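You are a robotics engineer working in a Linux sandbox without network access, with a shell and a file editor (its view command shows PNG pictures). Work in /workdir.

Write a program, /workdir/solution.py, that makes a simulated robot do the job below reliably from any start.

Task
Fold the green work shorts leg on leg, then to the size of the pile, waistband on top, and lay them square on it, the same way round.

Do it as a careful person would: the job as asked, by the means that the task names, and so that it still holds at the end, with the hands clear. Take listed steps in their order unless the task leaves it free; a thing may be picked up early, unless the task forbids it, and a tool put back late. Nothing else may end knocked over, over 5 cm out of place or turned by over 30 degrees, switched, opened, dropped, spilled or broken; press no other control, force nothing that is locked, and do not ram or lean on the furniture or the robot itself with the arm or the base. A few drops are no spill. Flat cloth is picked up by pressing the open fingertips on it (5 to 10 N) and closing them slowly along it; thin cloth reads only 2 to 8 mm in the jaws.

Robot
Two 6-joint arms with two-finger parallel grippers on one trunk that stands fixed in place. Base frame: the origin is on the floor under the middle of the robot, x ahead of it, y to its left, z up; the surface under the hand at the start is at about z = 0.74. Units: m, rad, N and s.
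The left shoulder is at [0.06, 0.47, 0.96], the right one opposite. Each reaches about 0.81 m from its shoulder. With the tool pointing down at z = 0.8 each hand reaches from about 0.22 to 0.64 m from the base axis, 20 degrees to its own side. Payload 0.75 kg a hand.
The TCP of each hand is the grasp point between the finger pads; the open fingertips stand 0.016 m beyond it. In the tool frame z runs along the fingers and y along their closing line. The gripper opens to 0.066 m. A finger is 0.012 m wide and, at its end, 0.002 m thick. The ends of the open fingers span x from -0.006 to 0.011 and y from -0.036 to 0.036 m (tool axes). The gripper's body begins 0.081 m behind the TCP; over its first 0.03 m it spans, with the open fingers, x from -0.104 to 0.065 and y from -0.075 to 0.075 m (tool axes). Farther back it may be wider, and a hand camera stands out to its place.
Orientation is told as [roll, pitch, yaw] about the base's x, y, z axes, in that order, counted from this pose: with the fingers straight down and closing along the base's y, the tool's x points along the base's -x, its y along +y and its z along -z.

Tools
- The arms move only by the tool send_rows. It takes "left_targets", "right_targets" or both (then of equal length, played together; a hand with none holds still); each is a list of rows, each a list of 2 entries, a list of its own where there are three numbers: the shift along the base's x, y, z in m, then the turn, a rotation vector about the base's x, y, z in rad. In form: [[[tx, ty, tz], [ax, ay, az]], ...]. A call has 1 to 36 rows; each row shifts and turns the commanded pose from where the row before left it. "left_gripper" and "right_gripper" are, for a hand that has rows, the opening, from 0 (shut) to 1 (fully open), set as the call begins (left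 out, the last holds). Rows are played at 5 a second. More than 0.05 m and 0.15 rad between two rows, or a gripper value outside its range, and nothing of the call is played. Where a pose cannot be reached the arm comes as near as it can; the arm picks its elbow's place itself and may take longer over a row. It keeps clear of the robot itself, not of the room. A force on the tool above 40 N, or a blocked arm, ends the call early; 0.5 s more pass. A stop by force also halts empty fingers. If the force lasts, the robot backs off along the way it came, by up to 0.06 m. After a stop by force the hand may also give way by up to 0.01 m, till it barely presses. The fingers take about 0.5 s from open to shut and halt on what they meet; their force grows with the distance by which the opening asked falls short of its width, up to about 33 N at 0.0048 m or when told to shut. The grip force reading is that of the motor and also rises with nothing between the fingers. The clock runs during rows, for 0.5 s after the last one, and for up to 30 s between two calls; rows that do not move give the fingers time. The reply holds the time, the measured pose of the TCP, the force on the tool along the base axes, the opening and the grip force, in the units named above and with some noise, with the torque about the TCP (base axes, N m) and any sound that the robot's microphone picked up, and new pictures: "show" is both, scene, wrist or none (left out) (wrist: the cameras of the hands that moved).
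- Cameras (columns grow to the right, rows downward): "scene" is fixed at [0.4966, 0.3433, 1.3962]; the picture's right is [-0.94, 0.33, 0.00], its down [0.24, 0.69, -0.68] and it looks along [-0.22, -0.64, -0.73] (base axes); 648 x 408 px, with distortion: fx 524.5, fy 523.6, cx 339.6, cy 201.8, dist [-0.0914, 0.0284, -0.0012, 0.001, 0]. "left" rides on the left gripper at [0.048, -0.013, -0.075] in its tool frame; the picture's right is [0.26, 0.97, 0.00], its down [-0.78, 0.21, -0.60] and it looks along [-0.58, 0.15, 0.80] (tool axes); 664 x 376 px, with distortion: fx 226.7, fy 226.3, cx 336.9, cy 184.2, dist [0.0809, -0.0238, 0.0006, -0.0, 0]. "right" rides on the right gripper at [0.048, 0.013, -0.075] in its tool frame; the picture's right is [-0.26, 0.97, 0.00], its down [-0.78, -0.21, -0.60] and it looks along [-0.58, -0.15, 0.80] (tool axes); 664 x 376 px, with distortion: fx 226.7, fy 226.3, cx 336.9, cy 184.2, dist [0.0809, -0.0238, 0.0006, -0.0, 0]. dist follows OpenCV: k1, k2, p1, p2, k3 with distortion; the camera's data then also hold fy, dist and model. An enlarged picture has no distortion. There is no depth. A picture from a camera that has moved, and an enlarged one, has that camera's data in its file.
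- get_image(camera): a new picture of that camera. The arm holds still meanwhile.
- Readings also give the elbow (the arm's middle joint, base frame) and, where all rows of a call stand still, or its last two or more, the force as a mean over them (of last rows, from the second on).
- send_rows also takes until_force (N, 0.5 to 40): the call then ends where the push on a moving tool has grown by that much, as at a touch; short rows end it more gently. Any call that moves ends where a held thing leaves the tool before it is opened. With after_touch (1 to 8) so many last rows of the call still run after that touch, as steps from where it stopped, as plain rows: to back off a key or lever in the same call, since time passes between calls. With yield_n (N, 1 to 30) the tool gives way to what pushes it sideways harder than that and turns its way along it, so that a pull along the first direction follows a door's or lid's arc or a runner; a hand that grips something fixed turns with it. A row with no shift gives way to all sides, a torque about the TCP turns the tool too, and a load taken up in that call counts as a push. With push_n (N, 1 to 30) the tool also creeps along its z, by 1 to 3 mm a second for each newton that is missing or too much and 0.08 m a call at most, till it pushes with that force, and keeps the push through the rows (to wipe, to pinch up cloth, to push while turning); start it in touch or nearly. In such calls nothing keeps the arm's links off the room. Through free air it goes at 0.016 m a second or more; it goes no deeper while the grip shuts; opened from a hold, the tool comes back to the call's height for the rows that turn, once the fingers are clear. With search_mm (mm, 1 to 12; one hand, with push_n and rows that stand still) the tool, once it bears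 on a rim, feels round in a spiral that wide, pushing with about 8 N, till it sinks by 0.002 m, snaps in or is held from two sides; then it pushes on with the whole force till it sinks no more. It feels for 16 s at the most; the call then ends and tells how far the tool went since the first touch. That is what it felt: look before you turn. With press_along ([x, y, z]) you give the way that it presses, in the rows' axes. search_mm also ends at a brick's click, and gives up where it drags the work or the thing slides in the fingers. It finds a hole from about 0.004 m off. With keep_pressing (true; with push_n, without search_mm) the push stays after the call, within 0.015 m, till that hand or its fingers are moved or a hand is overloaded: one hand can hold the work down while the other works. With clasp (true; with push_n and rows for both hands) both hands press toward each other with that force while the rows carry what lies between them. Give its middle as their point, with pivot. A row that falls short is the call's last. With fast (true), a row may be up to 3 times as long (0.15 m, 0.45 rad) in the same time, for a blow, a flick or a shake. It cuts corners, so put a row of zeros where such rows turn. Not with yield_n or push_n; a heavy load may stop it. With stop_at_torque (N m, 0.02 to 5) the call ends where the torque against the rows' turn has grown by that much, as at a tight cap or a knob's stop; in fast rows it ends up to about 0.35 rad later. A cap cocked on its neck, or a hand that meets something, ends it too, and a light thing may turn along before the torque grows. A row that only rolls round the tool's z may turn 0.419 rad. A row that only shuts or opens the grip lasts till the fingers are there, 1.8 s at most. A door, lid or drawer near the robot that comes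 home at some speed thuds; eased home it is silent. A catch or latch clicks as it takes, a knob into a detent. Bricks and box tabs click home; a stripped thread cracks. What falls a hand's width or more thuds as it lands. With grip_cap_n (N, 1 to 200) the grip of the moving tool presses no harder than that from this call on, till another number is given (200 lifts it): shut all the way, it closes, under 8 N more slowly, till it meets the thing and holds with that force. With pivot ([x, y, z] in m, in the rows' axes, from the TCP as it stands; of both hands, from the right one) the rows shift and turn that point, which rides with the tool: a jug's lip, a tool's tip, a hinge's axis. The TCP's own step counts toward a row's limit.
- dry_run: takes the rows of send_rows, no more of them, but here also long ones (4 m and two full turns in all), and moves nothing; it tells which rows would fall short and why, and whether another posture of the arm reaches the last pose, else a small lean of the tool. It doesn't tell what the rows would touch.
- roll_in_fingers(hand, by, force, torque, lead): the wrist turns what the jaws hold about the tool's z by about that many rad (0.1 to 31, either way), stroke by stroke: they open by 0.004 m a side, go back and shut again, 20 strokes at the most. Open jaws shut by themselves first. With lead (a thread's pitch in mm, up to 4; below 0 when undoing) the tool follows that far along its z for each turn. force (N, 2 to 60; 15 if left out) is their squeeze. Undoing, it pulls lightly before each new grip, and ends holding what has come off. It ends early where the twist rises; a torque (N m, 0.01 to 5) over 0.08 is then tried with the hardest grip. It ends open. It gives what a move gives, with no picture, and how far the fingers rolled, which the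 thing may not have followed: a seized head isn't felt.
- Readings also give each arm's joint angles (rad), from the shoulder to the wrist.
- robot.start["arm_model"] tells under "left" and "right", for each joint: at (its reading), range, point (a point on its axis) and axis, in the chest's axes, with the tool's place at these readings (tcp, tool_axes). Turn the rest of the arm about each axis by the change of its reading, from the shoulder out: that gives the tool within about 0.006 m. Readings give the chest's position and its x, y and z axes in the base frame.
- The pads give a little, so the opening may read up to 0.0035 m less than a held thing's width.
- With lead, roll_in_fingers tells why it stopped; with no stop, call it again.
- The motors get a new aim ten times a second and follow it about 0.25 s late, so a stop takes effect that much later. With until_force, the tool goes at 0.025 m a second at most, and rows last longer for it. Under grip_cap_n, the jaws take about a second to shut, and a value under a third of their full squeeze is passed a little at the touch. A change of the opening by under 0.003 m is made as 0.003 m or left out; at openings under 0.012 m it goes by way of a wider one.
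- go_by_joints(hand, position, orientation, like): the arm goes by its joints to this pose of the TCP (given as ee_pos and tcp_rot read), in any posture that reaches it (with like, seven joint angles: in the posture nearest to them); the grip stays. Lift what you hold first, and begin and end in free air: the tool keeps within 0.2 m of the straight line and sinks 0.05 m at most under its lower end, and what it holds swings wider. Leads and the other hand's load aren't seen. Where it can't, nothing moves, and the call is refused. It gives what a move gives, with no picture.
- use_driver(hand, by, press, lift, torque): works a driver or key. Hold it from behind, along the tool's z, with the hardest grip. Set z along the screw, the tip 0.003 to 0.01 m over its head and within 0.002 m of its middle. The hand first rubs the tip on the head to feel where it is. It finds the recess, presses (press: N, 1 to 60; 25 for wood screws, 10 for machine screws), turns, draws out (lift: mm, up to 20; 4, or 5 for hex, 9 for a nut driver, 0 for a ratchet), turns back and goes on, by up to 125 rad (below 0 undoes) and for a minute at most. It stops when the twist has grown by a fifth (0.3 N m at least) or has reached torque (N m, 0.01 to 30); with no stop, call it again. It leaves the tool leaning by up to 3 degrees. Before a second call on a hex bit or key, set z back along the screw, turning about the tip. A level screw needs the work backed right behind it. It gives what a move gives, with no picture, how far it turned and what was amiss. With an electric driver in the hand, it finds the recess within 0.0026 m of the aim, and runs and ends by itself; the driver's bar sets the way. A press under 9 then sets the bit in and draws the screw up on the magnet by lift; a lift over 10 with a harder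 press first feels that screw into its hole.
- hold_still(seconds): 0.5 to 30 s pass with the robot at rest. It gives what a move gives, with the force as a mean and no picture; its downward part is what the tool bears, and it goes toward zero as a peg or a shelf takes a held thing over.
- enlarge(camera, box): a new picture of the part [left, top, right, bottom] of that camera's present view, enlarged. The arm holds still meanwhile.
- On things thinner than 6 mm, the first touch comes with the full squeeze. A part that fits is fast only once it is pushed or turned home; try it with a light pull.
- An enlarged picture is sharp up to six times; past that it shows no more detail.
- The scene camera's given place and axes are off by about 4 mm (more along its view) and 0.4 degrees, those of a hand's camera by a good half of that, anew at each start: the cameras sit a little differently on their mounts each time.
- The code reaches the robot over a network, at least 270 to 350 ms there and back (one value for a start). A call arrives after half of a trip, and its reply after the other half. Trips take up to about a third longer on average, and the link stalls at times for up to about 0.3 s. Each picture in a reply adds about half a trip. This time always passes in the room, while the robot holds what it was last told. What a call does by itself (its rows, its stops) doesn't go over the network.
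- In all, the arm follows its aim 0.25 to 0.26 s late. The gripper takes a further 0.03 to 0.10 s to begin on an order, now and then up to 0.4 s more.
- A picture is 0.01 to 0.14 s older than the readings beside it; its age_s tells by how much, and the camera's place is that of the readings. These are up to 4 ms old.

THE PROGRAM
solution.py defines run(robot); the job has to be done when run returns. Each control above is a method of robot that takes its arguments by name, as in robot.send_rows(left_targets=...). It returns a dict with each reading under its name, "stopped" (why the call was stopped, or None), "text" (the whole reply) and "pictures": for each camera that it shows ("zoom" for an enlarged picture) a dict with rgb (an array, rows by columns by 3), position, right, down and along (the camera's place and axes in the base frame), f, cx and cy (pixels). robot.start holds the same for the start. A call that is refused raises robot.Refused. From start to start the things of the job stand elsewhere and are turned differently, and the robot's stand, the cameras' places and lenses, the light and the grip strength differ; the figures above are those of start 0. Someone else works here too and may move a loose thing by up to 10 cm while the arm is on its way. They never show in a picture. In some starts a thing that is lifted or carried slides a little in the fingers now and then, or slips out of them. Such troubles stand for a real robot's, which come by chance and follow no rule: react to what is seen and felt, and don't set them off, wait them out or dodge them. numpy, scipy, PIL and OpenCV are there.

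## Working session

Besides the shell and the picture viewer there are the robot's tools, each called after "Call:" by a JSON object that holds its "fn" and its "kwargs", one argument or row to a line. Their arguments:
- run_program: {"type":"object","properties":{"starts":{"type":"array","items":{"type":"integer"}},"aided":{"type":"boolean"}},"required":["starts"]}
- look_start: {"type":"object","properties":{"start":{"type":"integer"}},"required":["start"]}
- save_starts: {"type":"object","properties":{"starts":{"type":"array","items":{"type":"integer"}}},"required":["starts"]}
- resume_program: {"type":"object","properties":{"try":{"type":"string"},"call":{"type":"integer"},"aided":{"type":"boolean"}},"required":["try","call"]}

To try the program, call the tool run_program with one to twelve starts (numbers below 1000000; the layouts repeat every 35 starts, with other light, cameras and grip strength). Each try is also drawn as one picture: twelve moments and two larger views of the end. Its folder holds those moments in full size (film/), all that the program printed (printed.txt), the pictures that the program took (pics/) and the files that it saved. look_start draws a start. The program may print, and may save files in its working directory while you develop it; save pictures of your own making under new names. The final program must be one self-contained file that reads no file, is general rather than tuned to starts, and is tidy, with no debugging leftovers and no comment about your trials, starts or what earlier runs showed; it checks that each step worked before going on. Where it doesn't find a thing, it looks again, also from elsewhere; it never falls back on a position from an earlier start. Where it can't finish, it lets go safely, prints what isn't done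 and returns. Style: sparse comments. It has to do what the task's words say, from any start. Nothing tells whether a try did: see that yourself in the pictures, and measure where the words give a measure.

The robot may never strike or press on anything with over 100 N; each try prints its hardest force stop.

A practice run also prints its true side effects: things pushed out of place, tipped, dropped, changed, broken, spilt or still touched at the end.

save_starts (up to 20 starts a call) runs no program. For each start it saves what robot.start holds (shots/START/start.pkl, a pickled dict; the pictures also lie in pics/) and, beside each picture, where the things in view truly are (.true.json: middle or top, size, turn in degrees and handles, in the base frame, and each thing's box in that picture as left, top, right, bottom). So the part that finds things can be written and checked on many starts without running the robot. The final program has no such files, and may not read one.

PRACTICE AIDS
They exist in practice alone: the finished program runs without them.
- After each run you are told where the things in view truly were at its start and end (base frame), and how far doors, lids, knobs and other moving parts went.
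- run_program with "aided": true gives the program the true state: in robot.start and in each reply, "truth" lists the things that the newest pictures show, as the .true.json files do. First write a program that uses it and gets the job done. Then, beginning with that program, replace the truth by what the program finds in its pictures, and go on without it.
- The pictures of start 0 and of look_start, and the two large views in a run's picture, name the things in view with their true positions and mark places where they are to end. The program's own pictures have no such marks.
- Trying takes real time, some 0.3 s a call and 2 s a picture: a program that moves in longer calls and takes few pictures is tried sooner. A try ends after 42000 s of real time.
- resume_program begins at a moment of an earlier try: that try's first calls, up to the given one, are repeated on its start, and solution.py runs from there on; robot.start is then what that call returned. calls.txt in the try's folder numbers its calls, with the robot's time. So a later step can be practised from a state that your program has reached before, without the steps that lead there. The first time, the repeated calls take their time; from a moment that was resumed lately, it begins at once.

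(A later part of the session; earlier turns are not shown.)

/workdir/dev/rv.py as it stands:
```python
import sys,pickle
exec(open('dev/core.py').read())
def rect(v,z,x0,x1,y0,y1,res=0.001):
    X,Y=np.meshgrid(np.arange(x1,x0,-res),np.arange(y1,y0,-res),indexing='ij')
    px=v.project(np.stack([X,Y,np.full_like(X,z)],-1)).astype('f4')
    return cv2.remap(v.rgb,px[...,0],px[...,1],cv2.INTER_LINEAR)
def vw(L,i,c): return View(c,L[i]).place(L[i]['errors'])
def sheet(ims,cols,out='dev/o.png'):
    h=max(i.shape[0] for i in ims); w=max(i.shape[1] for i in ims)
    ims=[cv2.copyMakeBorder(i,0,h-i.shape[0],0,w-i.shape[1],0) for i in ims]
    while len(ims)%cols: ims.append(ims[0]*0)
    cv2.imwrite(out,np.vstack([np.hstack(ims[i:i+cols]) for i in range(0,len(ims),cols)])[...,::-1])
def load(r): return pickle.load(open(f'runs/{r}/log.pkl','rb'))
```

```bash
cd /workdir; cat dev/core.py
```

```text
from collections import namedtuple
from contextlib import suppress

import cv2
import numpy as np
from scipy.ndimage import median_filter
from scipy.optimize import least_squares
from scipy.spatial import cKDTree
from scipy.spatial.transform import Rotation as Rot

HANDS = ('left', 'right')
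SHOULDER = {'left': np.array([0.06, 0.47, 0.96]), 'right': np.array([0.06, -0.47, 0.96])}
UPPER, FORE, HAND, CRANK = 0.3059, 0.300, 0.1997, 0.1974
DOWN = np.diag([-1.0, 1.0, -1.0])
TIP = np.array([0.0025, 0, 0.016])
HULL = np.array([(x, y, z) for x, w, z in [(0.065, 0.035, -0.081), (0.035, 0.075, -0.081), (-0.035, 0.075, -0.081),
                                           (-0.104, 0.03, -0.081), (0.02, 0.055, -0.04), (0.04, 0.05, -0.15)] for y in (w, -w)])
TURNS = np.stack(np.meshgrid(*[np.linspace(-1, 1, 15)] * 2, [0.0]), -1).reshape(-1, 3)
ZT = 0.742
Z = np.array([0, 0, 1.0])
PRESS = [0, 0, -1]
D = np.radians


# ---------------------------------------------------------------- geometry

def u(a):
    return np.array([np.cos(a), np.sin(a)])


def at(xy, z):
    return np.insert(np.asarray(xy, float)[..., :2], 2, z, -1)


def rot2(a):
    return np.array([[np.cos(a), -np.sin(a)], [np.sin(a), np.cos(a)]])


def turn(v):
    return Rot.from_rotvec(v).as_matrix()


def between(A, B):
    return Rot.from_matrix(B @ A.T).as_rotvec()


def heading(v):
    return np.arctan2(v[1], v[0])


def wrap(a):
    return (a + np.pi) % (2 * np.pi) - np.pi


def ori(yaw=0.0, pitch=0.0, roll=0.0):
    """Tool axes; pitch leans the fingers toward the heading, roll to its left."""
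    return Rot.from_euler('ZXY', [yaw, roll, -pitch]).as_matrix() @ DOWN


def posture(hand, tip, R):
    """Wrist distance, azimuth and the slopes of upper arm and forearm."""
    w = tip - R @ TIP - HAND * R[..., 2] - SHOULDER[hand]
    r = np.hypot(w[..., 0], w[..., 1])
    d = np.hypot(r, w[..., 2])
    upper = np.arctan2(r, w[..., 2]) - np.arccos(np.minimum(1.0, (UPPER**2 + d * d - FORE**2) / (2 * UPPER * d)))
    fore = np.arctan2(r - UPPER * np.sin(upper), w[..., 2] - UPPER * np.cos(upper))
    return d, np.arctan2(w[..., 1], w[..., 0]), upper, fore


def strain(hand, tip, R, sink=0.0):
    """How far a pose exceeds the arm's range or meets the table or the robot's plate."""
    d, az, upper, fore = posture(hand, tip - sink * Z, R)
    ca, sa, cb, sb = np.cos(az), np.sin(az), np.cos(fore), np.sin(fore)
    B = np.moveaxis(np.array([[sb * ca, sb * sa, cb], [-sa, ca, 0 * ca], [cb * ca, cb * sa, -sb]]), (0, 1), (-2, -1)) @ R
    q5 = np.arctan2(B[..., 1, 2], B[..., 2, 2])
    q6 = np.arccos(np.clip(B[..., 0, 2], -1, 1))
    ax = B[..., 1, :] * np.cos(q5)[..., None] - B[..., 2, :] * np.sin(q5)[..., None]
    q7 = np.arctan2(-ax[..., 0], ax[..., 1])
    hull = tip + (HULL - TIP) @ np.swapaxes(R, -1, -2)
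    return np.maximum([d - 0.588, 0.1 * (upper - CRANK - 1.17), 0.1 * (abs(q5) - 1.3), 0.1 * (0.45 - q6), 0.1 * (q6 - 2.1),
                       0.1 * (abs(q7) - 2.8), ZT + 0.015 - hull[..., 2].min(-1),
                       np.minimum(0.183 - hull[..., 0], 0.845 - hull[..., 2]).max(-1)], 0)


def hinges(hand, tip, R, point):
    """Turn and shift at a point of the hand per unit of each joint's and the base's error."""
    _, az, upper, fore = posture(hand, tip, R)
    side = at(u(az + np.pi / 2), 0)
    along = at(np.sin(fore) * u(az), np.cos(fore))
    bend = np.cross(along, R[:, 2])
    A = np.array([Z, side, side, along, bend / np.linalg.norm(bend), R[:, 2]])
    S = SHOULDER[hand]
    P = np.array([S, S, S + UPPER * at(np.sin(upper) * u(az), np.cos(upper))] + [tip - R @ TIP] * 3)
    return np.block([[A.T, np.zeros((3, 3))], [np.cross(A, point - P).T, np.eye(3)]])


def tool(reading, hand):
    R = Rot.from_euler('xyz', reading[hand + '_tcp_rot']).as_matrix() @ DOWN
    return reading[hand + '_ee_pos'] + R @ TIP, R


# ---------------------------------------------------------------- pictures

class View:
    """A picture with its camera; `place` applies the calibration."""

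    def __init__(self, camera, reading):
        pic = reading['pictures'][camera]
        self.camera, self.rgb = camera, pic['rgb']
        self.K = np.array([[pic['f'], 0, pic['cx']], [0, pic.get('fy', pic['f']), pic['cy']], [0, 0, 1]])
        self.dist = np.array(pic.get('dist', np.zeros(5)), float)
        self.o = self.o0 = np.array(pic['position'], float)
        self.A = self.A0 = np.array([pic['right'], pic['down'], pic['along']], float).T
        self.J = np.zeros((6, len(SPREAD)))
        if camera == 'scene':
            self.J[:, 30:] = np.eye(6)
        else:
            k = 15 * HANDS.index(camera)
            self.J[:, k:k + 9] = hinges(camera, *tool(reading, camera), self.o0)
            self.J[:, k + 9:k + 15] = np.kron(np.eye(2), self.A0)

    def place(self, errors):
        e = self.J @ errors
        self.o, self.A = self.o0 + e[3:], turn(e[:3]) @ self.A0
        return self

    def local(self, px):
        n = cv2.undistortPoints(np.asarray(px, float).reshape(-1, 1, 2), self.K, self.dist).reshape(-1, 2)
        return np.c_[n, np.ones(len(n))]

    def hit(self, local, z):
        d = local @ self.A.T
        return self.o[:2] + d[:, :2] * ((z - self.o[2]) / np.minimum(d[:, 2], -1e-3))[:, None]

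    def project(self, P):
        c = (np.asarray(P, float) - self.o) @ self.A
        depth = np.maximum(c[..., 2], 0.01)
        x, y = c[..., 0] / depth, c[..., 1] / depth
        k1, k2, p1, p2, _ = self.dist
        r2 = x * x + y * y
        s = 1 + k1 * r2 + k2 * r2 * r2
        px = np.stack([x * s + 2 * p1 * x * y + p2 * (r2 + 2 * x * x), y * s + p1 * (r2 + 2 * y * y) + 2 * p2 * x * y], -1)
        px = px * self.K.diagonal()[:2] + self.K[:2, 2]
        px[(c[..., 2] < 0.01) | (r2 > 3.2)] = -99
        return px

    def inside(self, px, margin=0):
        h, w = self.rgb.shape[:2]
        return (px[..., 0] >= margin) & (px[..., 1] >= margin) & (px[..., 0] < w - 1 - margin) & (px[..., 1] < h - 1 - margin)

    def sample(self, image, px):
        h, w = image.shape[:2]
        return image[np.clip(np.rint(px[..., 1]).astype(int), 0, h - 1), np.clip(np.rint(px[..., 0]).astype(int), 0, w - 1)]

    def white(self):
        """The colour cast, from the brightest part of the table."""
        P = np.stack(np.meshgrid(np.arange(0.22, 0.78, 0.006), np.arange(-0.72, 0.5, 0.006), [ZT]), -1).reshape(-1, 3)
        px = self.project(P)
        c = self.sample(cv2.blur(self.rgb, (3, 3)), px[self.inside(px)]).astype(float)
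        c = c[c.max(1) < 253] if (c.max(1) < 253).mean() > 0.5 else c
        w = np.log(np.median(c[c.min(1) >= np.percentile(c.min(1), 92)], 0) + 2)
        return w - w[1]

    def segment(self, white):
        L = np.log(cv2.GaussianBlur(self.rgb.astype('f4'), (0, 0), 1.0) + 2) - white.astype('f4')
        self.light, g, y = L[..., 1], L[..., 1] - L[..., 0], L[..., 1] - L[..., 2]
        self.green = clean((g > 0.035) & (y > 0.13) & (g + 0.6 * y > 0.15) & (g < 0.3) & (self.light > 3.2))
        self.tan = clean((g < 0.01) & (y - g > 0.17) & (y > 0.09) & (self.light > 3.9))
        self.rim = self.outline(self.green, np.exp(self.light), 5)
        self.tan_rim = self.outline(self.tan, np.exp(L[..., 2]) - np.exp(L[..., 0]), 12)
        return self

    def outline(self, mask, field, reach):
        """Rays through the mask's edge, where the field rises most and a lighter ground is within reach, and a pixel farther out."""
        pts, normals = [np.zeros((0, 2))], [np.zeros((0, 2))]
        k = np.arange(-5, reach + 0.1, 0.5)
        for c in cv2.findContours(mask, cv2.RETR_LIST, cv2.CHAIN_APPROX_NONE)[0]:
            c = c[:, 0].astype(float)
            if len(c) < 50:
                continue
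            t = np.roll(c, -3, 0) - np.roll(c, 3, 0)
            n = np.c_[-t[:, 1], t[:, 0]] / np.maximum(np.linalg.norm(t, axis=1), 1e-6)[:, None]
            q = (c[:, None] + k[None, :, None] * n[:, None]).astype('f4')
            light, rise = (cv2.remap(f, q[..., 0], q[..., 1], cv2.INTER_LINEAR, borderMode=cv2.BORDER_REPLICATE) for f in (self.light, field))
            ok = self.inside(c, 6) & (light[:, -3:].mean(1) > light[:, :3].mean(1) + 1 / reach)
            slope = np.maximum(np.diff(rise[:, :21], axis=1), 0)**2 + 1e-9
            pts.append((c + ((slope * (k[1:21] - 0.25)).sum(1) / slope.sum(1))[:, None] * n)[ok][::3])
            normals.append(n[ok][::3])
        pts, normals = np.vstack(pts), np.vstack(normals)
        if len(pts) < 10:
            return np.zeros((0, 3)), np.zeros((0, 3))
        return self.local(pts), self.local(pts + normals)

    def edges(self, rim, low, high):
        """Edge points of a slab between two levels, their outward normals and the size of a pixel there."""
        g = self.hit(rim[0], low)
        n = self.hit(rim[1], low) - g
        size = np.linalg.norm(n, axis=1) + 1e-9
        far = ((g - self.o[:2]) * n).sum(1) > 0
        return np.where(far[:, None], self.hit(rim[0], high), g), n / size[:, None], size


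def clean(mask, k=5):
    disc = cv2.getStructuringElement(cv2.MORPH_ELLIPSE, (k, k))
    return cv2.morphologyEx(cv2.morphologyEx(mask.astype('u1'), cv2.MORPH_OPEN, disc), cv2.MORPH_CLOSE, np.ones((3, 3), 'u1'))


class Shape:
    def __init__(self, polygon):
        self.polygon = np.asarray(polygon, float)
        sign = np.sign(cv2.contourArea(self.polygon.astype('f4'), True))
        P, N = [], []
        for a, b in zip(self.polygon, np.roll(self.polygon, -1, 0)):
            length = np.linalg.norm(b - a)
            k = int(length / 0.002) + 1
            P.append(a + (b - a) * ((np.arange(k) + 0.5) / k)[:, None])
            N.append(np.tile(sign * np.array([b[1] - a[1], a[0] - b[0]]) / length, (k, 1)))
        self.P, self.N = np.vstack(P), np.vstack(N)
        self.tree = cKDTree(np.c_[self.P, 0.02 * self.N])

    def match(self, pose, g, n):
        """Nearest like-facing outline points: their distance, the offset along their normals, the normals."""
        R = rot2(pose[2])
        p = (g - pose[:2]) @ R
        gap, i = self.tree.query(np.c_[p, 0.02 * n @ R])
        return gap, ((p - self.P[i]) * self.N[i]).sum(1), self.N[i] @ R.T


def loc(pose, s, l=0.0):
    return pose[:2] + np.stack(np.broadcast_arrays(s, l), -1) @ rot2(pose[2]).T


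# Half of the shorts' outline, from the hem line toward the waist and from the centre seam outward.
HALF = np.array([(0.188, 0), (0.185, 0.006), (0.175, 0.0125), (0.16, 0.017), (-0.002, 0.034), (-0.003, 0.321), (0.16, 0.306),
                 (0.175, 0.302), (0.19, 0.29), (0.21, 0.289), (0.26, 0.28), (0.3, 0.2695), (0.34, 0.255), (0.38, 0.237),
                 (0.41, 0.221), (0.44, 0.204), (0.48, 0.204), (0.48, 0)])
FLAT = Shape(np.vstack([HALF, HALF[-2:0:-1] * [1, -1]]))
SEAT = Shape(np.vstack([HALF[8:], HALF[-2:7:-1] * [1, -1]]))
SIDE = {'left': 1, 'right': -1}
LEG = {h: Shape(HALF[:9] * [1, k]) for h, k in SIDE.items()}
HALVED = Shape(HALF * [1, -1])
# Folded shorts, from their middle toward the waistband and toward the centre seam.
FOLDED = Shape([(-0.136, 0.157), (0.134, 0.157), (0.134, -0.036), (0.095, -0.037), (0.06, -0.06), (0.06, -0.133), (0.047, -0.147),
                (-0.1, -0.135), (-0.136, -0.127)])

# Likely errors: per arm six joints, the base and the camera's mount; then the scene camera.
MOUNT = [0.004] * 3 + [0.002] * 3
SPREAD = np.array(([0.005, 0.006, 0.008, 0.048, 0.025, 0.05] + [0.004] * 3 + MOUNT) * 2 + [0.007] * 3 + [0.004] * 3)


def calibrate(looks, poses, errors, scales=(0.03, 0.02, 0.012, 0.008, 0.005, 0.003, 0.002, 0.002, 0.002)):
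    """Fits the arms' and cameras' errors and the flat shorts' pose at each look to all their outlines."""
    m, poses = len(SPREAD), np.array(poses, float)
    size = m + poses.size
    for scale in scales:
        H, b = np.zeros((size, size)), np.zeros(size)
        H[:m, :m], b[:m] = np.diag(SPREAD**-2), -errors / SPREAD**2
        H[m:, m:] = np.eye(poses.size) * 100
        for i, views in enumerate(looks):
            own = slice(m + 3 * i, m + 3 * i + 3)
            for view in views:
                g, n, pixel = view.place(errors).edges(view.rim, ZT - 0.001, ZT - 0.001)
                gap, r, N = FLAT.match(poses[i], g, n)
                sigma = np.hypot(0.7 * pixel, 0.001)
                w = (gap < 0.02 + 3 * scale) * (pixel < 0.01) / (5 * sigma)**2 / (1 + (r / np.maximum(scale, sigma))**2)
                ray = np.c_[g - view.o[:2], np.full(len(g), ZT - view.o[2])]
                lift = np.c_[N, -(N * ray[:, :2]).sum(1) / ray[:, 2]]
                arm = g - poses[i, :2]
                G = np.zeros((len(g), size))
                G[:, :m] = np.c_[np.cross(ray, lift), lift] @ view.J
                G[:, own] = np.c_[-N, N[:, 0] * arm[:, 1] - N[:, 1] * arm[:, 0]]
                H += G.T @ (w[:, None] * G)
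                b -= G.T @ (w * r)
            if i:
                G = np.zeros((3, size))
                G[:, own], G[:, own.start - 3:own.start] = np.eye(3), -np.eye(3)
                r = poses[i] - poses[i - 1]
                w = np.array([1, 1, 0.1]) / 0.0005**2 / (1 + (np.linalg.norm(r * [1, 1, 0.3]) / (0.5 * scale))**4)
                H += G.T @ (w[:, None] * G)
                b -= G.T @ (w * r)
        step = np.linalg.solve(H, b)
        errors, poses = errors + step[:m], poses + step[m:].reshape(-1, 3)
    return errors, poses


def gather(views, low, high, part='rim'):
    """The sharp edge points of several views, with normals and weights."""
    g, n, pixel = (np.concatenate(x) for x in zip(*[v.edges(getattr(v, part), low, high) for v in views]))
    keep = pixel < 0.008
    return g[keep], n[keep], np.hypot(pixel[keep], 0.002)**-2


def refine(shape, edges, pose, scales=(0.02, 0.012, 0.008, 0.005, 0.004, 0.003)):
    g, n, weight = edges
    for scale in scales:
        gap, r, N = shape.match(pose, g, n)
        w = (gap < 0.015 + 2 * scale) * weight / (1 + (r / scale)**2)
        arm = g - pose[:2]
        G = np.c_[N, N[:, 1] * arm[:, 0] - N[:, 0] * arm[:, 1]]
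        pose = pose + np.linalg.solve(G.T @ (w[:, None] * G) + np.diag([3e5, 3e5, 1e4]), G.T @ (w * r))
    return pose


def support(shape, edges, pose, tolerance=0.008):
    """The share of the shape's outline that edges were seen on, and the share of the edges near it that lie on it."""
    g, n, _ = edges
    gap, r, _ = shape.match(pose, g, n)
    on = (gap < 0.025) & (abs(r) < tolerance)
    if not on.any():
        return 0.0, 0.0
    seen = cKDTree((g[on] - pose[:2]) @ rot2(pose[2])).query(shape.P)[0] < tolerance + 0.006
    return seen.mean(), on.sum() / (gap < 0.08).sum()


def locate(shape, edges, guess, span=(0.15, 0.15, 0.3)):
    """The pose within a span of the guess at which the shape suits the edges best."""
    near = np.linalg.norm(edges[0] - guess[:2], axis=1) < np.linalg.norm(shape.P, axis=1).max() + 1.5 * max(span[:2])
    g, n = (x[near][::max(1, near.sum() // 200)] for x in edges[:2])
    best = []
    for da in np.linspace(-span[2], span[2], 1 + 2 * int(np.ceil(span[2] / 0.08))):
        R = rot2(guess[2] + da)
        i, j = np.nonzero(n @ R @ shape.N[::3].T > 0.93)
        votes = g[i] - shape.P[::3][j] @ R.T - guess[:2]
        bins = [np.arange(-s - 0.03, s + 0.031, 0.01) for s in span[:2]]
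        count = cv2.GaussianBlur(np.histogram2d(*votes.T, bins)[0], (0, 0), 1.0)
        a, b = np.unravel_index(count.argmax(), count.shape)
        best.append((count[a, b], bins[0][a] + 0.005, bins[1][b] + 0.005, da))
    poses = [refine(shape, edges, guess + np.array(b[1:])) for b in sorted(best)[-3:]]
    return max(poses, key=lambda pose: support(shape, edges, pose)[0])


def border(edges, point, facing, length, depth=0.04):
    """How far out a straight border lies at the point, and how it is turned; None if too little of it shows."""
    g, n, weight = edges
    p = (g - point) @ rot2(facing)
    keep = (n @ u(facing) > 0.9) & (abs(p[:, 0]) < depth) & (abs(p[:, 1]) < length / 2)
    if keep.sum() < 8 or np.ptp(p[keep, 1]) < 0.3 * length:
        return None
    G, out, line = np.c_[np.ones(keep.sum()), -p[keep, 1]], p[keep, 0], np.array([np.median(p[keep, 0]), 0])
    for scale in (0.015, 0.008, 0.004, 0.003):
        w = weight[keep] / (1 + ((out - G @ line) / scale)**2)
        line = np.linalg.solve(G.T @ (w[:, None] * G), G.T @ (w * out))
    return line


def bounds(pose, edges):
    """The rectangle round folded shorts that lie near the pose: its pose, its size, and the waistband's slant in it."""
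    lines = [border(edges, loc(pose, s, l), pose[2] + D(facing), length) for s, l, facing, length in
             ((0.134, 0.06, 0, 0.17), (0, 0.157, 90, 0.24), (-0.136, 0.04, 180, 0.2))]
    slants = np.array([0.0 if line is None else line[1] for line in lines])
    swing = slants @ [0.25, 0.45, 0.3]
    R = rot2(pose[2] + swing)
    p, n = (edges[0] - pose[:2]) @ R, edges[1] @ R
    box = np.array([[-0.136, -0.147], [0.134, 0.157]])
    for end, axis in np.ndindex(2, 2):
        sign = 2 * end - 1
        near = (sign * n[:, axis] > 0.8) & (abs(p[:, axis] - box[end, axis]) < 0.045) & (abs(p[:, 1 - axis]) < 0.19)
        if near.sum() > 7:
            box[end, axis] = sign * np.percentile(sign * p[near, axis], 85)
    return np.r_[pose[:2] + R @ box.mean(0), pose[2] + swing], box[1] - box[0], slants[0] - swing


def seam(view, pose, length):
    """The thin line that runs ahead from near the pose: its pose there, and its contrast."""
    s, l = np.arange(0, length, 0.001), np.arange(-0.06, 0.0601, 0.0005)
    px = view.project(at(loc(pose, s[:, None], l), ZT + 0.002)).astype('f4')
    light = cv2.remap(view.light, px[..., 0], px[..., 1], cv2.INTER_LINEAR, borderMode=cv2.BORDER_REPLICATE)
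    ridge = light - median_filter(light, (1, 49), mode='nearest')
    ridge = cv2.GaussianBlur(np.minimum(np.maximum(-ridge, ridge - 0.15).clip(0), 0.3), (0, 0), 2) * view.inside(px)
    slopes = np.arange(-0.5, 0.501, 0.02)
    columns = np.clip(np.arange(len(l)) + np.rint(2000 * slopes[:, None, None] * s[:, None]).astype(int), 0, len(l) - 1)
    score = np.sqrt(ridge[np.arange(len(s))[:, None], columns]).mean(1)**2 * (abs(l) < 0.04)
    i, j = np.unravel_index(score.argmax(), score.shape)
    weight = np.maximum(score[i] - 0.5 * score[i, j], 0) * (abs(l - l[j]) < 0.012)
    return np.r_[loc(pose, 0, weight @ l / weight.sum()), pose[2] + np.arctan(slopes[i])], score[i, j]


def hem_edge(view, line, side):
    """Where the cloth begins beside the line."""
    s = np.arange(-0.06, 0.015, 0.001)
    px = view.project(at(loc(line, s, side * np.arange(0.02, 0.041, 0.002)[:, None]), ZT + 0.001))
    return np.median(np.where(view.sample(view.green, px) * view.inside(px), s, s[-1]).min(1))
```

Call:
{"fn": "run_program", "kwargs": {
  "starts": [33,34,12,19,13,31,8,16,26,2,4,10],
  "aided": true
}}

```text
start 33: the program ran to its end; ended at 148 s after 66 calls; force stops 0; side effects: none; picture: runs/021_start33/film.png
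truly, at the start (base frame, m): green work shorts middle [0.418, 0.12, 0.743], its own corners (two of the hem, then the upper outer ends) [[0.18, 0.437, 0.746], [0.18, -0.197, 0.746], [0.66, -0.079, 0.747], [0.659, 0.314, 0.751]], the middle of its top edge [0.66, 0.12, 0.742], 100% lying open
truly, at the end (base frame, m): green work shorts middle [0.33, -0.424, 0.782], its own corners (two of the hem, then the upper outer ends) [[0.449, -0.553, 0.785], [0.424, -0.568, 0.773], [0.486, -0.45, 0.796], [0.483, -0.453, 0.774]], the middle of its top edge [0.457, -0.277, 0.776], 30% lying open; folded work shorts middle [0.36, -0.435, 0.764], turned -80.0 degrees; folded work shorts middle [0.342, -0.433, 0.748], turned -82.0 degrees

start 34: the program ran to its end; ended at 139 s after 61 calls; force stops 0; side effects: none; picture: runs/021_start34/film.png
truly, at the start (base frame, m): green work shorts middle [0.455, 0.12, 0.743], its own corners (two of the hem, then the upper outer ends) [[0.219, 0.438, 0.746], [0.216, -0.196, 0.746], [0.696, -0.08, 0.747], [0.697, 0.313, 0.751]], the middle of its top edge [0.697, 0.119, 0.742], 100% lying open
truly, at the end (base frame, m): green work shorts middle [0.473, -0.475, 0.782], its own corners (two of the hem, then the upper outer ends) [[0.596, -0.595, 0.787], [0.563, -0.623, 0.774], [0.633, -0.499, 0.793], [0.624, -0.501, 0.773]], the middle of its top edge [0.598, -0.325, 0.778], 31% lying open; folded work shorts middle [0.499, -0.481, 0.764], turned -81.0 degrees; folded work shorts middle [0.482, -0.48, 0.748], turned -83.0 degrees; lid middle [0.8, -0.62, 1.006], turned -82.0 degrees

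start 12: the program ran to its end; ended at 153 s after 64 calls; force stops 0; side effects: none; picture: runs/021_start12/film.png
truly, at the start (base frame, m): green work shorts middle [0.418, 0.07, 0.743], its own corners (two of the hem, then the upper outer ends) [[0.18, 0.387, 0.746], [0.18, -0.247, 0.746], [0.659, -0.129, 0.747], [0.659, 0.264, 0.751]], the middle of its top edge [0.66, 0.07, 0.742], 100% lying open
truly, at the end (base frame, m): green work shorts middle [0.416, -0.474, 0.782], its own corners (two of the hem, then the upper outer ends) [[0.535, -0.607, 0.782], [0.51, -0.625, 0.773], [0.575, -0.49, 0.792], [0.573, -0.494, 0.776]], the middle of its top edge [0.532, -0.316, 0.781], 30% lying open; folded work shorts middle [0.441, -0.489, 0.764], turned -81.0 degrees; folded work shorts middle [0.423, -0.488, 0.748], turned -83.0 degrees

start 19: the program ran to its end; ended at 153 s after 62 calls; force stops 0; side effects: none; picture: runs/021_start19/film.png
truly, at the start (base frame, m): green work shorts middle [0.518, 0.12, 0.743], its own corners (two of the hem, then the upper outer ends) [[0.28, 0.437, 0.746], [0.28, -0.197, 0.746], [0.76, -0.079, 0.747], [0.759, 0.314, 0.751]], the middle of its top edge [0.76, 0.12, 0.742], 100% lying open
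truly, at the end (base frame, m): green work shorts middle [0.606, -0.429, 0.782], its own corners (two of the hem, then the upper outer ends) [[0.656, -0.596, 0.775], [0.626, -0.593, 0.762], [0.741, -0.525, 0.784], [0.728, -0.524, 0.765]], the middle of its top edge [0.784, -0.351, 0.772], 30% lying open; folded work shorts middle [0.611, -0.426, 0.764], turned -98.0 degrees; folded work shorts middle [0.594, -0.417, 0.748], turned -100.0 degrees

start 13: the program ran to its end; ended at 149 s after 62 calls; force stops 0; side effects: none; picture: runs/021_start13/film.png
truly, at the start (base frame, m): green work shorts middle [0.447, 0.082, 0.743], its own corners (two of the hem, then the upper outer ends) [[0.229, 0.413, 0.747], [0.191, -0.22, 0.747], [0.676, -0.13, 0.747], [0.699, 0.262, 0.751]], the middle of its top edge [0.689, 0.068, 0.742], 100% lying open
truly, at the end (base frame, m): green work shorts middle [0.461, -0.539, 0.782], its own corners (two of the hem, then the upper outer ends) [[0.522, -0.709, 0.787], [0.492, -0.713, 0.77], [0.603, -0.615, 0.789], [0.589, -0.615, 0.774]], the middle of its top edge [0.624, -0.437, 0.776], 30% lying open; folded work shorts middle [0.476, -0.549, 0.764], turned -97.0 degrees; folded work shorts middle [0.458, -0.541, 0.748], turned -99.0 degrees; laundry detergent middle [0.75, -0.67, 0.881], turned -82.0 degrees

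start 31: the program ran to its end; ended at 142 s after 65 calls; force stops 0; side effects: none; picture: runs/021_start31/film.png
truly, at the start (base frame, m): green work shorts middle [0.418, 0.02, 0.743], its own corners (two of the hem, then the upper outer ends) [[0.18, 0.337, 0.746], [0.18, -0.297, 0.746], [0.659, -0.179, 0.747], [0.659, 0.214, 0.751]], the middle of its top edge [0.66, 0.02, 0.742], 100% lying open; folded work shorts middle [0.438, -0.55, 0.764], turned -106.0 degrees; folded work shorts middle [0.428, -0.535, 0.748], turned -109.0 degrees
truly, at the end (base frame, m): green work shorts middle [0.437, -0.543, 0.782], its own corners (two of the hem, then the upper outer ends) [[0.457, -0.71, 0.794], [0.439, -0.717, 0.771], [0.559, -0.66, 0.781], [0.563, -0.631, 0.771]], the middle of its top edge [0.627, -0.484, 0.789], 31% lying open; folded work shorts middle [0.438, -0.55, 0.764], turned -106.0 degrees; folded work shorts middle [0.428, -0.535, 0.748], turned -109.0 degrees; lid middle [0.75, -0.67, 1.006], turned -82.0 degrees; laundry detergent middle [0.75, -0.67, 0.881], turned -82.0 degrees

start 8: the program ran to its end; ended at 144 s after 64 calls; force stops 0; side effects: none; picture: runs/021_start8/film.png
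truly, at the start (base frame, m): green work shorts middle [0.418, 0.02, 0.743], its own corners (two of the hem, then the upper outer ends) [[0.18, 0.337, 0.746], [0.18, -0.297, 0.746], [0.659, -0.179, 0.747], [0.659, 0.214, 0.751]], the middle of its top edge [0.66, 0.02, 0.742], 100% lying open
truly, at the end (base frame, m): green work shorts middle [0.439, -0.517, 0.781], its own corners (two of the hem, then the upper outer ends) [[0.475, -0.688, 0.784], [0.445, -0.687, 0.773], [0.564, -0.619, 0.794], [0.555, -0.623, 0.774]], the middle of its top edge [0.624, -0.455, 0.775], 30% lying open; folded work shorts middle [0.455, -0.529, 0.764], turned -108.0 degrees; folded work shorts middle [0.447, -0.513, 0.748], turned -110.0 degrees; laundry detergent middle [0.75, -0.67, 0.881], turned -82.0 degrees

start 16: the program ran to its end; ended at 143 s after 65 calls; force stops 0; side effects: none; picture: runs/021_start16/film.png
truly, at the start (base frame, m): green work shorts middle [0.418, 0.07, 0.743], its own corners (two of the hem, then the upper outer ends) [[0.18, 0.387, 0.746], [0.18, -0.247, 0.746], [0.659, -0.129, 0.747], [0.659, 0.264, 0.751]], the middle of its top edge [0.66, 0.07, 0.742], 100% lying open; folded work shorts middle [0.387, -0.466, 0.764], turned -68.0 degrees; folded work shorts middle [0.362, -0.46, 0.748], turned -71.0 degrees
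truly, at the end (base frame, m): green work shorts middle [0.352, -0.453, 0.782], its own corners (two of the hem, then the upper outer ends) [[0.495, -0.571, 0.784], [0.451, -0.591, 0.773], [0.508, -0.439, 0.799], [0.51, -0.443, 0.774]], the middle of its top edge [0.442, -0.279, 0.775], 31% lying open; folded work shorts middle [0.387, -0.466, 0.764], turned -68.0 degrees; folded work shorts middle [0.362, -0.46, 0.748], turned -71.0 degrees

start 26: the program ran to its end; ended at 173 s after 74 calls; force stops 0; side effects: none; picture: runs/021_start26/film.png
truly, at the start (base frame, m): green work shorts middle [0.469, 0.133, 0.743], its own corners (two of the hem, then the upper outer ends) [[0.242, 0.458, 0.746], [0.221, -0.176, 0.746], [0.704, -0.073, 0.747], [0.716, 0.319, 0.751]], the middle of its top edge [0.711, 0.125, 0.742], 100% lying open; folded work shorts middle [0.39, -0.453, 0.764], turned -90.0 degrees; folded work shorts middle [0.37, -0.455, 0.748], turned -93.0 degrees
truly, at the end (base frame, m): green work shorts middle [0.374, -0.438, 0.785], its own corners (two of the hem, then the upper outer ends) [[0.465, -0.584, 0.783], [0.44, -0.587, 0.773], [0.512, -0.511, 0.786], [0.514, -0.485, 0.774]], the middle of its top edge [0.518, -0.32, 0.792], 28% lying open; folded work shorts middle [0.39, -0.453, 0.764], turned -90.0 degrees; folded work shorts middle [0.37, -0.455, 0.748], turned -93.0 degrees

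start 2: the program ran to its end; ended at 146 s after 64 calls; force stops 0; side effects: none; picture: runs/021_start2/film.png
truly, at the start (base frame, m): green work shorts middle [0.418, 0.02, 0.743], its own corners (two of the hem, then the upper outer ends) [[0.18, 0.337, 0.746], [0.18, -0.297, 0.746], [0.659, -0.179, 0.747], [0.659, 0.214, 0.751]], the middle of its top edge [0.66, 0.02, 0.742], 100% lying open
truly, at the end (base frame, m): green work shorts middle [0.338, -0.517, 0.782], its own corners (two of the hem, then the upper outer ends) [[0.435, -0.664, 0.783], [0.41, -0.672, 0.773], [0.492, -0.558, 0.794], [0.491, -0.559, 0.774]], the middle of its top edge [0.477, -0.381, 0.778], 30% lying open; folded work shorts middle [0.363, -0.537, 0.764], turned -89.0 degrees; folded work shorts middle [0.344, -0.541, 0.748], turned -92.0 degrees

start 4: the program ran to its end; ended at 150 s after 65 calls; force stops 0; side effects: none; picture: runs/021_start4/film.png
truly, at the start (base frame, m): green work shorts middle [0.418, -0.03, 0.743], its own corners (two of the hem, then the upper outer ends) [[0.18, 0.287, 0.746], [0.18, -0.347, 0.746], [0.66, -0.228, 0.747], [0.659, 0.165, 0.751]], the middle of its top edge [0.66, -0.03, 0.742], 100% lying open
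truly, at the end (base frame, m): green work shorts middle [0.35, -0.56, 0.782], its own corners (two of the hem, then the upper outer ends) [[0.454, -0.705, 0.789], [0.426, -0.707, 0.773], [0.504, -0.6, 0.797], [0.503, -0.603, 0.774]], the middle of its top edge [0.491, -0.426, 0.776], 31% lying open; folded work shorts middle [0.373, -0.568, 0.764], turned -87.0 degrees; folded work shorts middle [0.354, -0.57, 0.748], turned -90.0 degrees

start 10: the program ran to its end; ended at 141 s after 61 calls; force stops 0; side effects: none; picture: runs/021_start10/film.png
truly, at the start (base frame, m): green work shorts middle [0.468, 0.12, 0.743], its own corners (two of the hem, then the upper outer ends) [[0.23, 0.437, 0.746], [0.23, -0.197, 0.746], [0.71, -0.079, 0.747], [0.709, 0.314, 0.751]], the middle of its top edge [0.71, 0.12, 0.742], 100% lying open
truly, at the end (base frame, m): green work shorts middle [0.53, -0.398, 0.782], its own corners (two of the hem, then the upper outer ends) [[0.659, -0.524, 0.78], [0.634, -0.535, 0.773], [0.689, -0.398, 0.79], [0.681, -0.406, 0.776]], the middle of its top edge [0.626, -0.232, 0.776], 30% lying open; folded work shorts middle [0.548, -0.414, 0.764], turned -73.0 degrees; folded work shorts middle [0.527, -0.41, 0.748], turned -76.0 degrees; lid middle [0.8, -0.57, 1.006], turned -82.0 degrees; laundry detergent middle [0.8, -0.57, 0.881], turned -82.0 degrees
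```

```bash
cd /workdir; cat /tmp/h1.py; python3 /tmp/h1.py 021; for d in runs/021_*; do echo $d $(grep -h -E "Not done|lie folded" $d/out.txt $d/*/out.txt 2>/dev/null); done
```

```text
exec(open('dev/an.py').read())
import glob
mm=lambda x:np.round(1000*np.array(x)).astype(int).tolist()
ns=sys.argv[2:] or sorted((d.split('start')[1] for d in glob.glob(f'runs/{sys.argv[1]}_start*')),key=int)
ims=[];rows=[]
for n in ns:
    r=sys.argv[1]+'_start'+n; L=load(r); NN=pickle.load(open(f'runs/{r}/notes.pkl','rb')); N={a[0]:(i,a) for i,a in NN}
    last=open(f'runs/{r}/out.txt').read().strip().split('\n')[-1]
    hems=[np.round(a[2],2).tolist() for i,a in NN if a[0]=='hems']
    if 'end' not in N: print(n,hems,last); continue
    e=N['end'][1]; pk=N['package'][1]; pile=np.array(N['halved'][1][5]); out=[n,'bare',hems,'pred',mm(N['line'][1][2:4]),'pk',mm(pk[2]),'hitch',mm(N['tow'][1][1]),'| end',mm(e[3]),mm(e[1]),round(e[2],1)]
    t=tr(L,len(L)-1)
    if t:
        P=[tr(L,i,'folded') for i in range(len(L)) if tr(L,i,'folded')][-1]
        g=lambda q:((np.array(q)[...,:2]-P['centre'][:2])@rot2(D(P['yaw']+90)))
        allp=g(t['corners']+t['own_corners']+[t['neck']]); lo,hi=allp.min(0),allp.max(0)
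        ed=[hi[0]-.139,-.139-lo[0],hi[1]-.1585,-.1585-lo[1]]; rows.append(np.r_[hi-lo,ed,e[2]/1000])
        out+=['| true',mm(hi-lo),'w/f/s/o',mm(ed),'top',t['top_z']]
    print(*out,'' if last.startswith('The') else last[-50:])
    T=Top([vw(L,len(L)-2,'right'),vw(L,len(L)-1,'right')],pile,0.785,-0.19,0.19,-0.2,0.2,0.00125)
    T.im=np.clip(T.im*(170/np.percentile(T.im[...,1],85)),0,255).astype('u1')
    T.poly(Shape([(-.139,-.1585),(.139,-.1585),(.139,.1585),(-.139,.1585)])); T.text(n); ims.append(T.im)
if rows: print('mean',mm(np.mean(rows,0)),'sd',mm(np.std(rows,0)))
sheet(ims,4)
2 bare [[0.0, 0.0]] pred [289, 12] pk [281, 291] hitch [-122, -97] | end [281, 288] [-10, 12] 4.2 | true [275, 295] w/f/s/o [-10, 8, 0, -23] top 0.813 
4 bare [[0.0, 0.0]] pred [288, 13] pk [284, 289] hitch [-117, -96] | end [280, 292] [-9, 3] 2.3 | true [262, 282] w/f/s/o [-10, -6, -20, -15] top 0.809 
8 bare [[0.0, 0.0]] pred [290, 12] pk [279, 287] hitch [-116, -96] | end [275, 290] [-5, 2] -2.4 | true [276, 290] w/f/s/o [3, -4, -22, -5] top 0.809 
10 bare [[0.0, 0.0]] pred [288, 12] pk [271, 296] hitch [-112, -96] | end [274, 299] [1, 10] 2.4 | true [269, 303] w/f/s/o [1, -9, -3, -12] top 0.811 
12 bare [[0.0, 0.0]] pred [285, 14] pk [275, 294] hitch [-113, -97] | end [273, 291] [-7, 10] 3.8 | true [272, 306] w/f/s/o [-7, 1, 2, -13] top 0.808 
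13 bare [[0.0, 0.0]] pred [298, 7] pk [274, 294] hitch [-116, -100] | end [270, 295] [-3, 0] -2.4 | true [272, 305] w/f/s/o [-2, -4, -14, 2] top 0.813 
16 bare [[0.0, 0.0]] pred [288, 13] pk [282, 310] hitch [-126, -92] | end [280, 303] [-14, 13] 1.0 | true [276, 296] w/f/s/o [-16, 13, -2, -19] top 0.811 
19 bare [[0.0, 0.0]] pred [291, 11] pk [284, 286] hitch [-105, -104] | end [271, 276] [11, -15] -4.7 | true [296, 295] w/f/s/o [26, -7, -26, 5] top 0.815 pile (the folded shorts measure 0.271 by 0.276 m).
runs/021_start10 The shorts lie folded on the pile.
runs/021_start12 The shorts lie folded on the pile.
runs/021_start13 The shorts lie folded on the pile.
runs/021_start16 The shorts lie folded on the pile.
runs/021_start19 Not done: laying the shorts neatly and square on the pile (the folded shorts measure 0.271 by 0.276 m).
runs/021_start2 The shorts lie folded on the pile.
runs/021_start26 The shorts lie folded on the pile.
runs/021_start31 The shorts lie folded on the pile.
runs/021_start33 The shorts lie folded on the pile.
runs/021_start34 The shorts lie folded on the pile.
runs/021_start4 The shorts lie folded on the pile.
runs/021_start8 The shorts lie folded on the pile.Traceback (most recent call last):
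  File "/tmp/h1.py", line 20, in <module>
    T=Top([vw(L,len(L)-2,'right'),vw(L,len(L)-1,'right')],pile,0.785,-0.19,0.19,-0.2,0.2,0.00125)
           ~~^^^^^^^^^^^^^^^^^^^^
  File "<string>", line 7, in vw
  File "<string>", line 108, in __init__
KeyError: 'right'
```

```bash
cd /workdir; grep -E "^==|^\[|Not|The" runs/021_start26/out.txt | cut -c1-260 | tail -60; cat dev/an.py
```

```text
[30 play<lay] t=63.9 wall=1352  
[31 stay<release] t=66.3 wall=1430  
[32 rise<release] t=67.8 wall=1464  
[33 look<find_halved] t=71.1 wall=1473  
[34 look<find_halved] t=75.1 wall=1484  
[35 look<find_halved] t=79.1 wall=1497  
== find pile [0.3898, -0.4548, -0.0159] [0.9641, 0.9777]
== find halved shorts [0.21, -0.1892, 1.3482] [0.9973, 0.6353]
== halved [0.21, -0.1892, 1.3482] [0.9973, 0.6353] 0 pile [0.3898, -0.4548, -0.0159]
== line [[-0.0057, 0.0487], [-0.0119, 0.0015], [-0.0079, 0.0632], [-0.009, -0.023], [-0.0071, -0.0365]] 0.2917 0.0107
== across [0.2904, 0.0148] [0.4987, -0.0434] 0.2163
[36 tuck_legs<fold_across] t=83.3 wall=1506  
[37 hover<tuck_legs] t=85.0 wall=1515  
[38 press<pinch] t=87.0 wall=1557  
[39 pinch<grasp] t=88.3 wall=1607  
[40 stay<pinch] t=90.0 wall=1679  
[41 stay<pinch] t=91.6 wall=1757  
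[42 stay<pinch] t=93.4 wall=1837 stopped in row 1 (left hand): the held thing left the tool; the commanded pose is now the measured one ['stopped in row 1 (left hand): the held thing left the tool; the commanded pose is now the measured one']
[43 stay<pinch] t=99.4 wall=2099  
[44 play<lift] t=101.6 wall=2185  
[45 play<lay] t=104.7 wall=2287  
[46 stay<release] t=106.7 wall=2367  
[47 rise<release] t=108.3 wall=2426  
[48 look<lay_on_pile] t=111.8 wall=2545  
[49 look<lay_on_pile] t=116.2 wall=2688  
== find folded shorts [0.4482, -0.0604, 0.8906] [0.7504, 0.8402]
== package [0.4387, -0.0562, 0.8847] [0.2753, 0.2997] 0.0388
== rough [-0.002, 0.0457, -0.0126] [0.3501, 0.76] [0.3052, 0.4873]
[50 stay<release] t=118.4 wall=2749  
[51 rise<release] t=120.1 wall=2776  
[52 look<look_down] t=122.6 wall=2783  
[53 look<look_down] t=126.4 wall=2792  
== find pile [0.3897, -0.4553, -0.0187] [0.9174, 0.9826]
[54 look<look_down] t=129.3 wall=2799  
[55 look<look_down] t=133.0 wall=2808  
== find folded shorts [0.4539, -0.0579, 0.8955] [0.7864, 0.9472]
[56 hover<take_corner] t=139.0 wall=2820  
[57 press<pinch] t=141.2 wall=2871  
[58 pinch<grasp] t=142.5 wall=2927  
[59 stay<pinch] t=144.0 wall=2985  
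[60 stay<pinch] t=145.9 wall=3073 stopped in row 1 (right hand): the held thing left the tool; the commanded pose is now the measured one ['stopped in row 1 (right hand): the held thing left the tool; the commanded pose is now the measured one']
[61 stay<pinch] t=147.6 wall=3148 stopped in row 1 (right hand): the held thing left the tool; the commanded pose is now the measured one ['stopped in row 1 (right hand): the held thing left the tool; the commanded pose is now the measured one']
[62 stay<pinch] t=149.1 wall=3203  
[63 tow<lay_on_pile] t=153.0 wall=3302  
== tow [-0.0976, -0.0862] [0.5086, -0.4139, 0.8282] [0.51, -0.4205] 43.5444 [-0.0175, -0.1787] 16 8 0.0006
[64 tow<lay_on_pile] t=155.8 wall=3360  
== tow [-0.0976, -0.0862] [0.4042, -0.4609, 0.8499] [0.4018, -0.4604] 10.8936 [-0.0333, -0.1948] 8 2 0.0015
[65 tow<lay_on_pile] t=158.1 wall=3407  
== tow [-0.0976, -0.0862] [0.3376, -0.471, 0.8327] [0.3366, -0.47] -9.8197 [-0.0428, 0.0277] 5 1 0.0029
[66 tow<lay_on_pile] t=159.9 wall=3444  
== tow [-0.0976, -0.0862] [0.3105, -0.5022, 0.8139] [0.3113, -0.5026] -6.6436 [-0.0276, -0.0605] 4 1 0.0018
[67 tow<lay_on_pile] t=161.8 wall=3481  
== tow [-0.0976, -0.0862] [0.2993, -0.545, 0.8025] [0.2957, -0.545] -2.5739 None 4 3 0.008
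[68 stay<release] t=163.4 wall=3510  
[69 rise<release] t=164.9 wall=3516  
[70 look<look_down] t=168.6 wall=3524  
[71 look<look_down] t=172.5 wall=3532  
== find folded shorts [0.3797, -0.4618, -0.1056] [0.5727, 0.683]
== end [-0.005, 0.01] 0.2732 [0.2606, 0.2864]
The shorts lie folded on the pile.
exec(open('dev/rv.py').read()); exec(open('dev/rig.py').read())
import re
np.set_printoptions(precision=3,suppress=True,linewidth=220,legacy='1.25')
def idx(r,tag):
    return [int(m.group(1))-1 for m in re.finditer(r'^\[(\d+) '+tag, open(f'runs/{r}/out.txt').read(), re.M)]
def notes(r,tag):
    return [eval('['+re.sub(r'(?<=[\]\d}e]) (?=[\[\d\-{N\'a-z])',', ',l[len(tag)+4:].strip()).replace('pile','"pile"')+']') for l in open(f'runs/{r}/out.txt') if l.startswith('== '+tag+' ')]
def pose(L,i,h):
    g=Rig.__new__(Rig); g.errors=L[i]['errors']; g.now=L[i]; return g.pose(h)
def tr(L,i,name='green'):
    for t in L[i].get('truth') or []:
        if t['name'].startswith(name) and (name=='green' or t['centre'][2]>0.757): return t
def angs(R):
    a = np.degrees(Rot.from_matrix(R @ DOWN).as_euler('ZXY')); return np.array([a[0], -a[2], a[1]]).round(1)
class Top:
    def __init__(s,views,p,z,s0,s1,l0,l1,res=0.001):
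        s.p,s.res,s.s1,s.l1=np.array(p),res,s1,l1
        S,Lt=np.meshgrid(np.arange(s1,s0,-res),np.arange(l1,l0,-res),indexing='ij')
        P=s.p[:2]+np.stack([S,Lt],-1)@rot2(p[2]).T
        ims=[]
        for v in views:
            px=v.project(np.dstack([P,np.full_like(S,z)])).astype('f4')
            im=cv2.remap(v.rgb,px[...,0],px[...,1],cv2.INTER_LINEAR).astype('f4')
            d=np.linalg.norm(P-v.o[:2],axis=2)
            ok=cv2.erode((cv2.blur(im,(5,5))[...,1]>55).astype('u1'),np.ones((9,9),'u1')) if len(views)>1 else 1
            ims.append((im,ok*np.exp(-d/0.02)+1e-20))
        s.im=(sum(i*w[...,None] for i,w in ims)/sum(w for i,w in ims)[...,None]).astype('u1').copy()
    def px(s,q):
        q=(np.array(q)[...,:2]-s.p[:2])@rot2(s.p[2]); return np.stack([(s.l1-q[...,1])/s.res,(s.s1-q[...,0])/s.res],-1).round().astype('i4')
    def poly(s,shape,p=None,c=(255,0,0)):
        p=s.p if p is None else np.array(p); cv2.polylines(s.im,[s.px(p[:2]+shape.polygon@rot2(p[2]).T)],True,c,1)
    def dot(s,q,c=(255,255,0)): cv2.circle(s.im,tuple(int(x) for x in s.px(q)),3,c,-1)
    def text(s,t): cv2.putText(s.im,str(t),(5,20),0,0.6,(255,255,0),2)
```

```bash
cd /workdir; sed -i "s/T=Top(\[vw(L,len(L)-2,'right'),vw(L,len(L)-1,'right')\]/T=Top([vw(L,i,'right') for i in [i for i in range(len(L)) if 'right' in L[i]['pictures']][-2:]]/" /tmp/h1.py; python3 /tmp/h1.py 021 | tail -5; grep -h "== rough" runs/021_*/out.txt runs/019_*/out.txt
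```

```text
26 bare [[0.0, 0.0]] pred [292, 11] pk [275, 300] hitch [-98, -86] | end [261, 286] [-5, 10] 0.3 | true [260, 276] w/f/s/o [-11, -7, -23, -18] top 0.822 
31 bare [[0.0, 0.0]] pred [292, 11] pk [284, 297] hitch [-100, -111] | end [270, 297] [13, -4] -5.2 | true [289, 304] w/f/s/o [24, -14, -15, 2] top 0.817 
33 bare [[0.0, 0.0]] pred [287, 13] pk [276, 299] hitch [-112, -99] | end [276, 286] [-14, 9] -0.4 | true [270, 287] w/f/s/o [-14, 6, -14, -16] top 0.803 
34 bare [[0.0, 0.0]] pred [296, 8] pk [278, 288] hitch [-114, -100] | end [274, 287] [-11, 1] 1.1 | true [274, 293] w/f/s/o [-9, 5, -15, -8] top 0.808 
mean [274, 294, -2, -1, -13, -10, 0] sd [10, 9, 13, 8, 9, 9, 3]
== rough [-0.0081, 0.0283, -0.0079] [0.5566, 0.7917] [0.4614, 0.6967]
== rough [-0.0045, 0.0161, -0.0016] [0.4955, 0.907] [0.3806, 0.6526]
== rough [0.0024, 0.0165, -0.0065] [0.6158, 0.8833] [0.4219, 0.5598]
== rough [-0.003, 0.0306, 0.0068] [0.3519, 0.8955] [0.2226, 0.3333]
== rough [0.0006, 0.0228, -0.0594] [0.6014, 0.7914] [0.3716, 0.3772]
== rough [-0.0009, 0.0222, -0.0577] [0.2998, 0.6024] [0.2047, 0.2547]
== rough [-0.002, 0.0457, -0.0126] [0.3501, 0.76] [0.3052, 0.4873]
== rough [0.0057, 0.0055, 0.0057] [0.4542, 0.8462] [0.4183, 0.7692]
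== rough [0.0056, 0.0089, -0.0207] [0.5907, 0.7421] [0.3591, 0.378]
== rough [-0.0009, 0.0135, -0.0025] [0.632, 0.7949] [0.4919, 0.5267]
== rough [0.0063, 0.0322, 0.0201] [0.2944, 0.85] [0.0969, 0.4333]
== rough [0.008, 0.0198, 0.0021] [0.4093, 0.9583] [0.3142, 0.6458]
== rough [0.0007, 0.0083, -0.0168] [0.772, 0.8919] [0.6463, 0.6595]
== rough [0.0019, 0.0193, 0.0202] [0.3573, 0.7925] [0.2944, 0.7547]
== rough [-0.0023, 0.0095, 0.0373] [0.5153, 0.9469] [0.447, 0.8565]
== rough [0.0119, 0.0366, -0.0096] [0.3537, 0.75] [0.2065, 0.3636]
== rough [0.0033, 0.006, -0.0092] [0.5081, 0.7853] [0.4417, 0.887]
== rough [-0.0014, 0.0019, -0.01] [0.3986, 0.9027] [0.3878, 0.8973]
== rough [0.0047, 0.0125, 0.0142] [0.5009, 0.9667] [0.3196, 0.6167]
== rough [-0.001, 0.0086, -0.0213] [0.6822, 0.8771] [0.5566, 0.7246]
== rough [-0.0065, 0.0521, 0.0196] [0.3232, 0.6748] [0.4093, 0.6464]
== rough [0.0056, 0.0273, 0.0207] [0.4309, 0.7245] [0.368, 0.6939]
== rough [0.0055, 0.0029, 0.0781] [0.3734, 0.4789] [0.3268, 0.5315]
```

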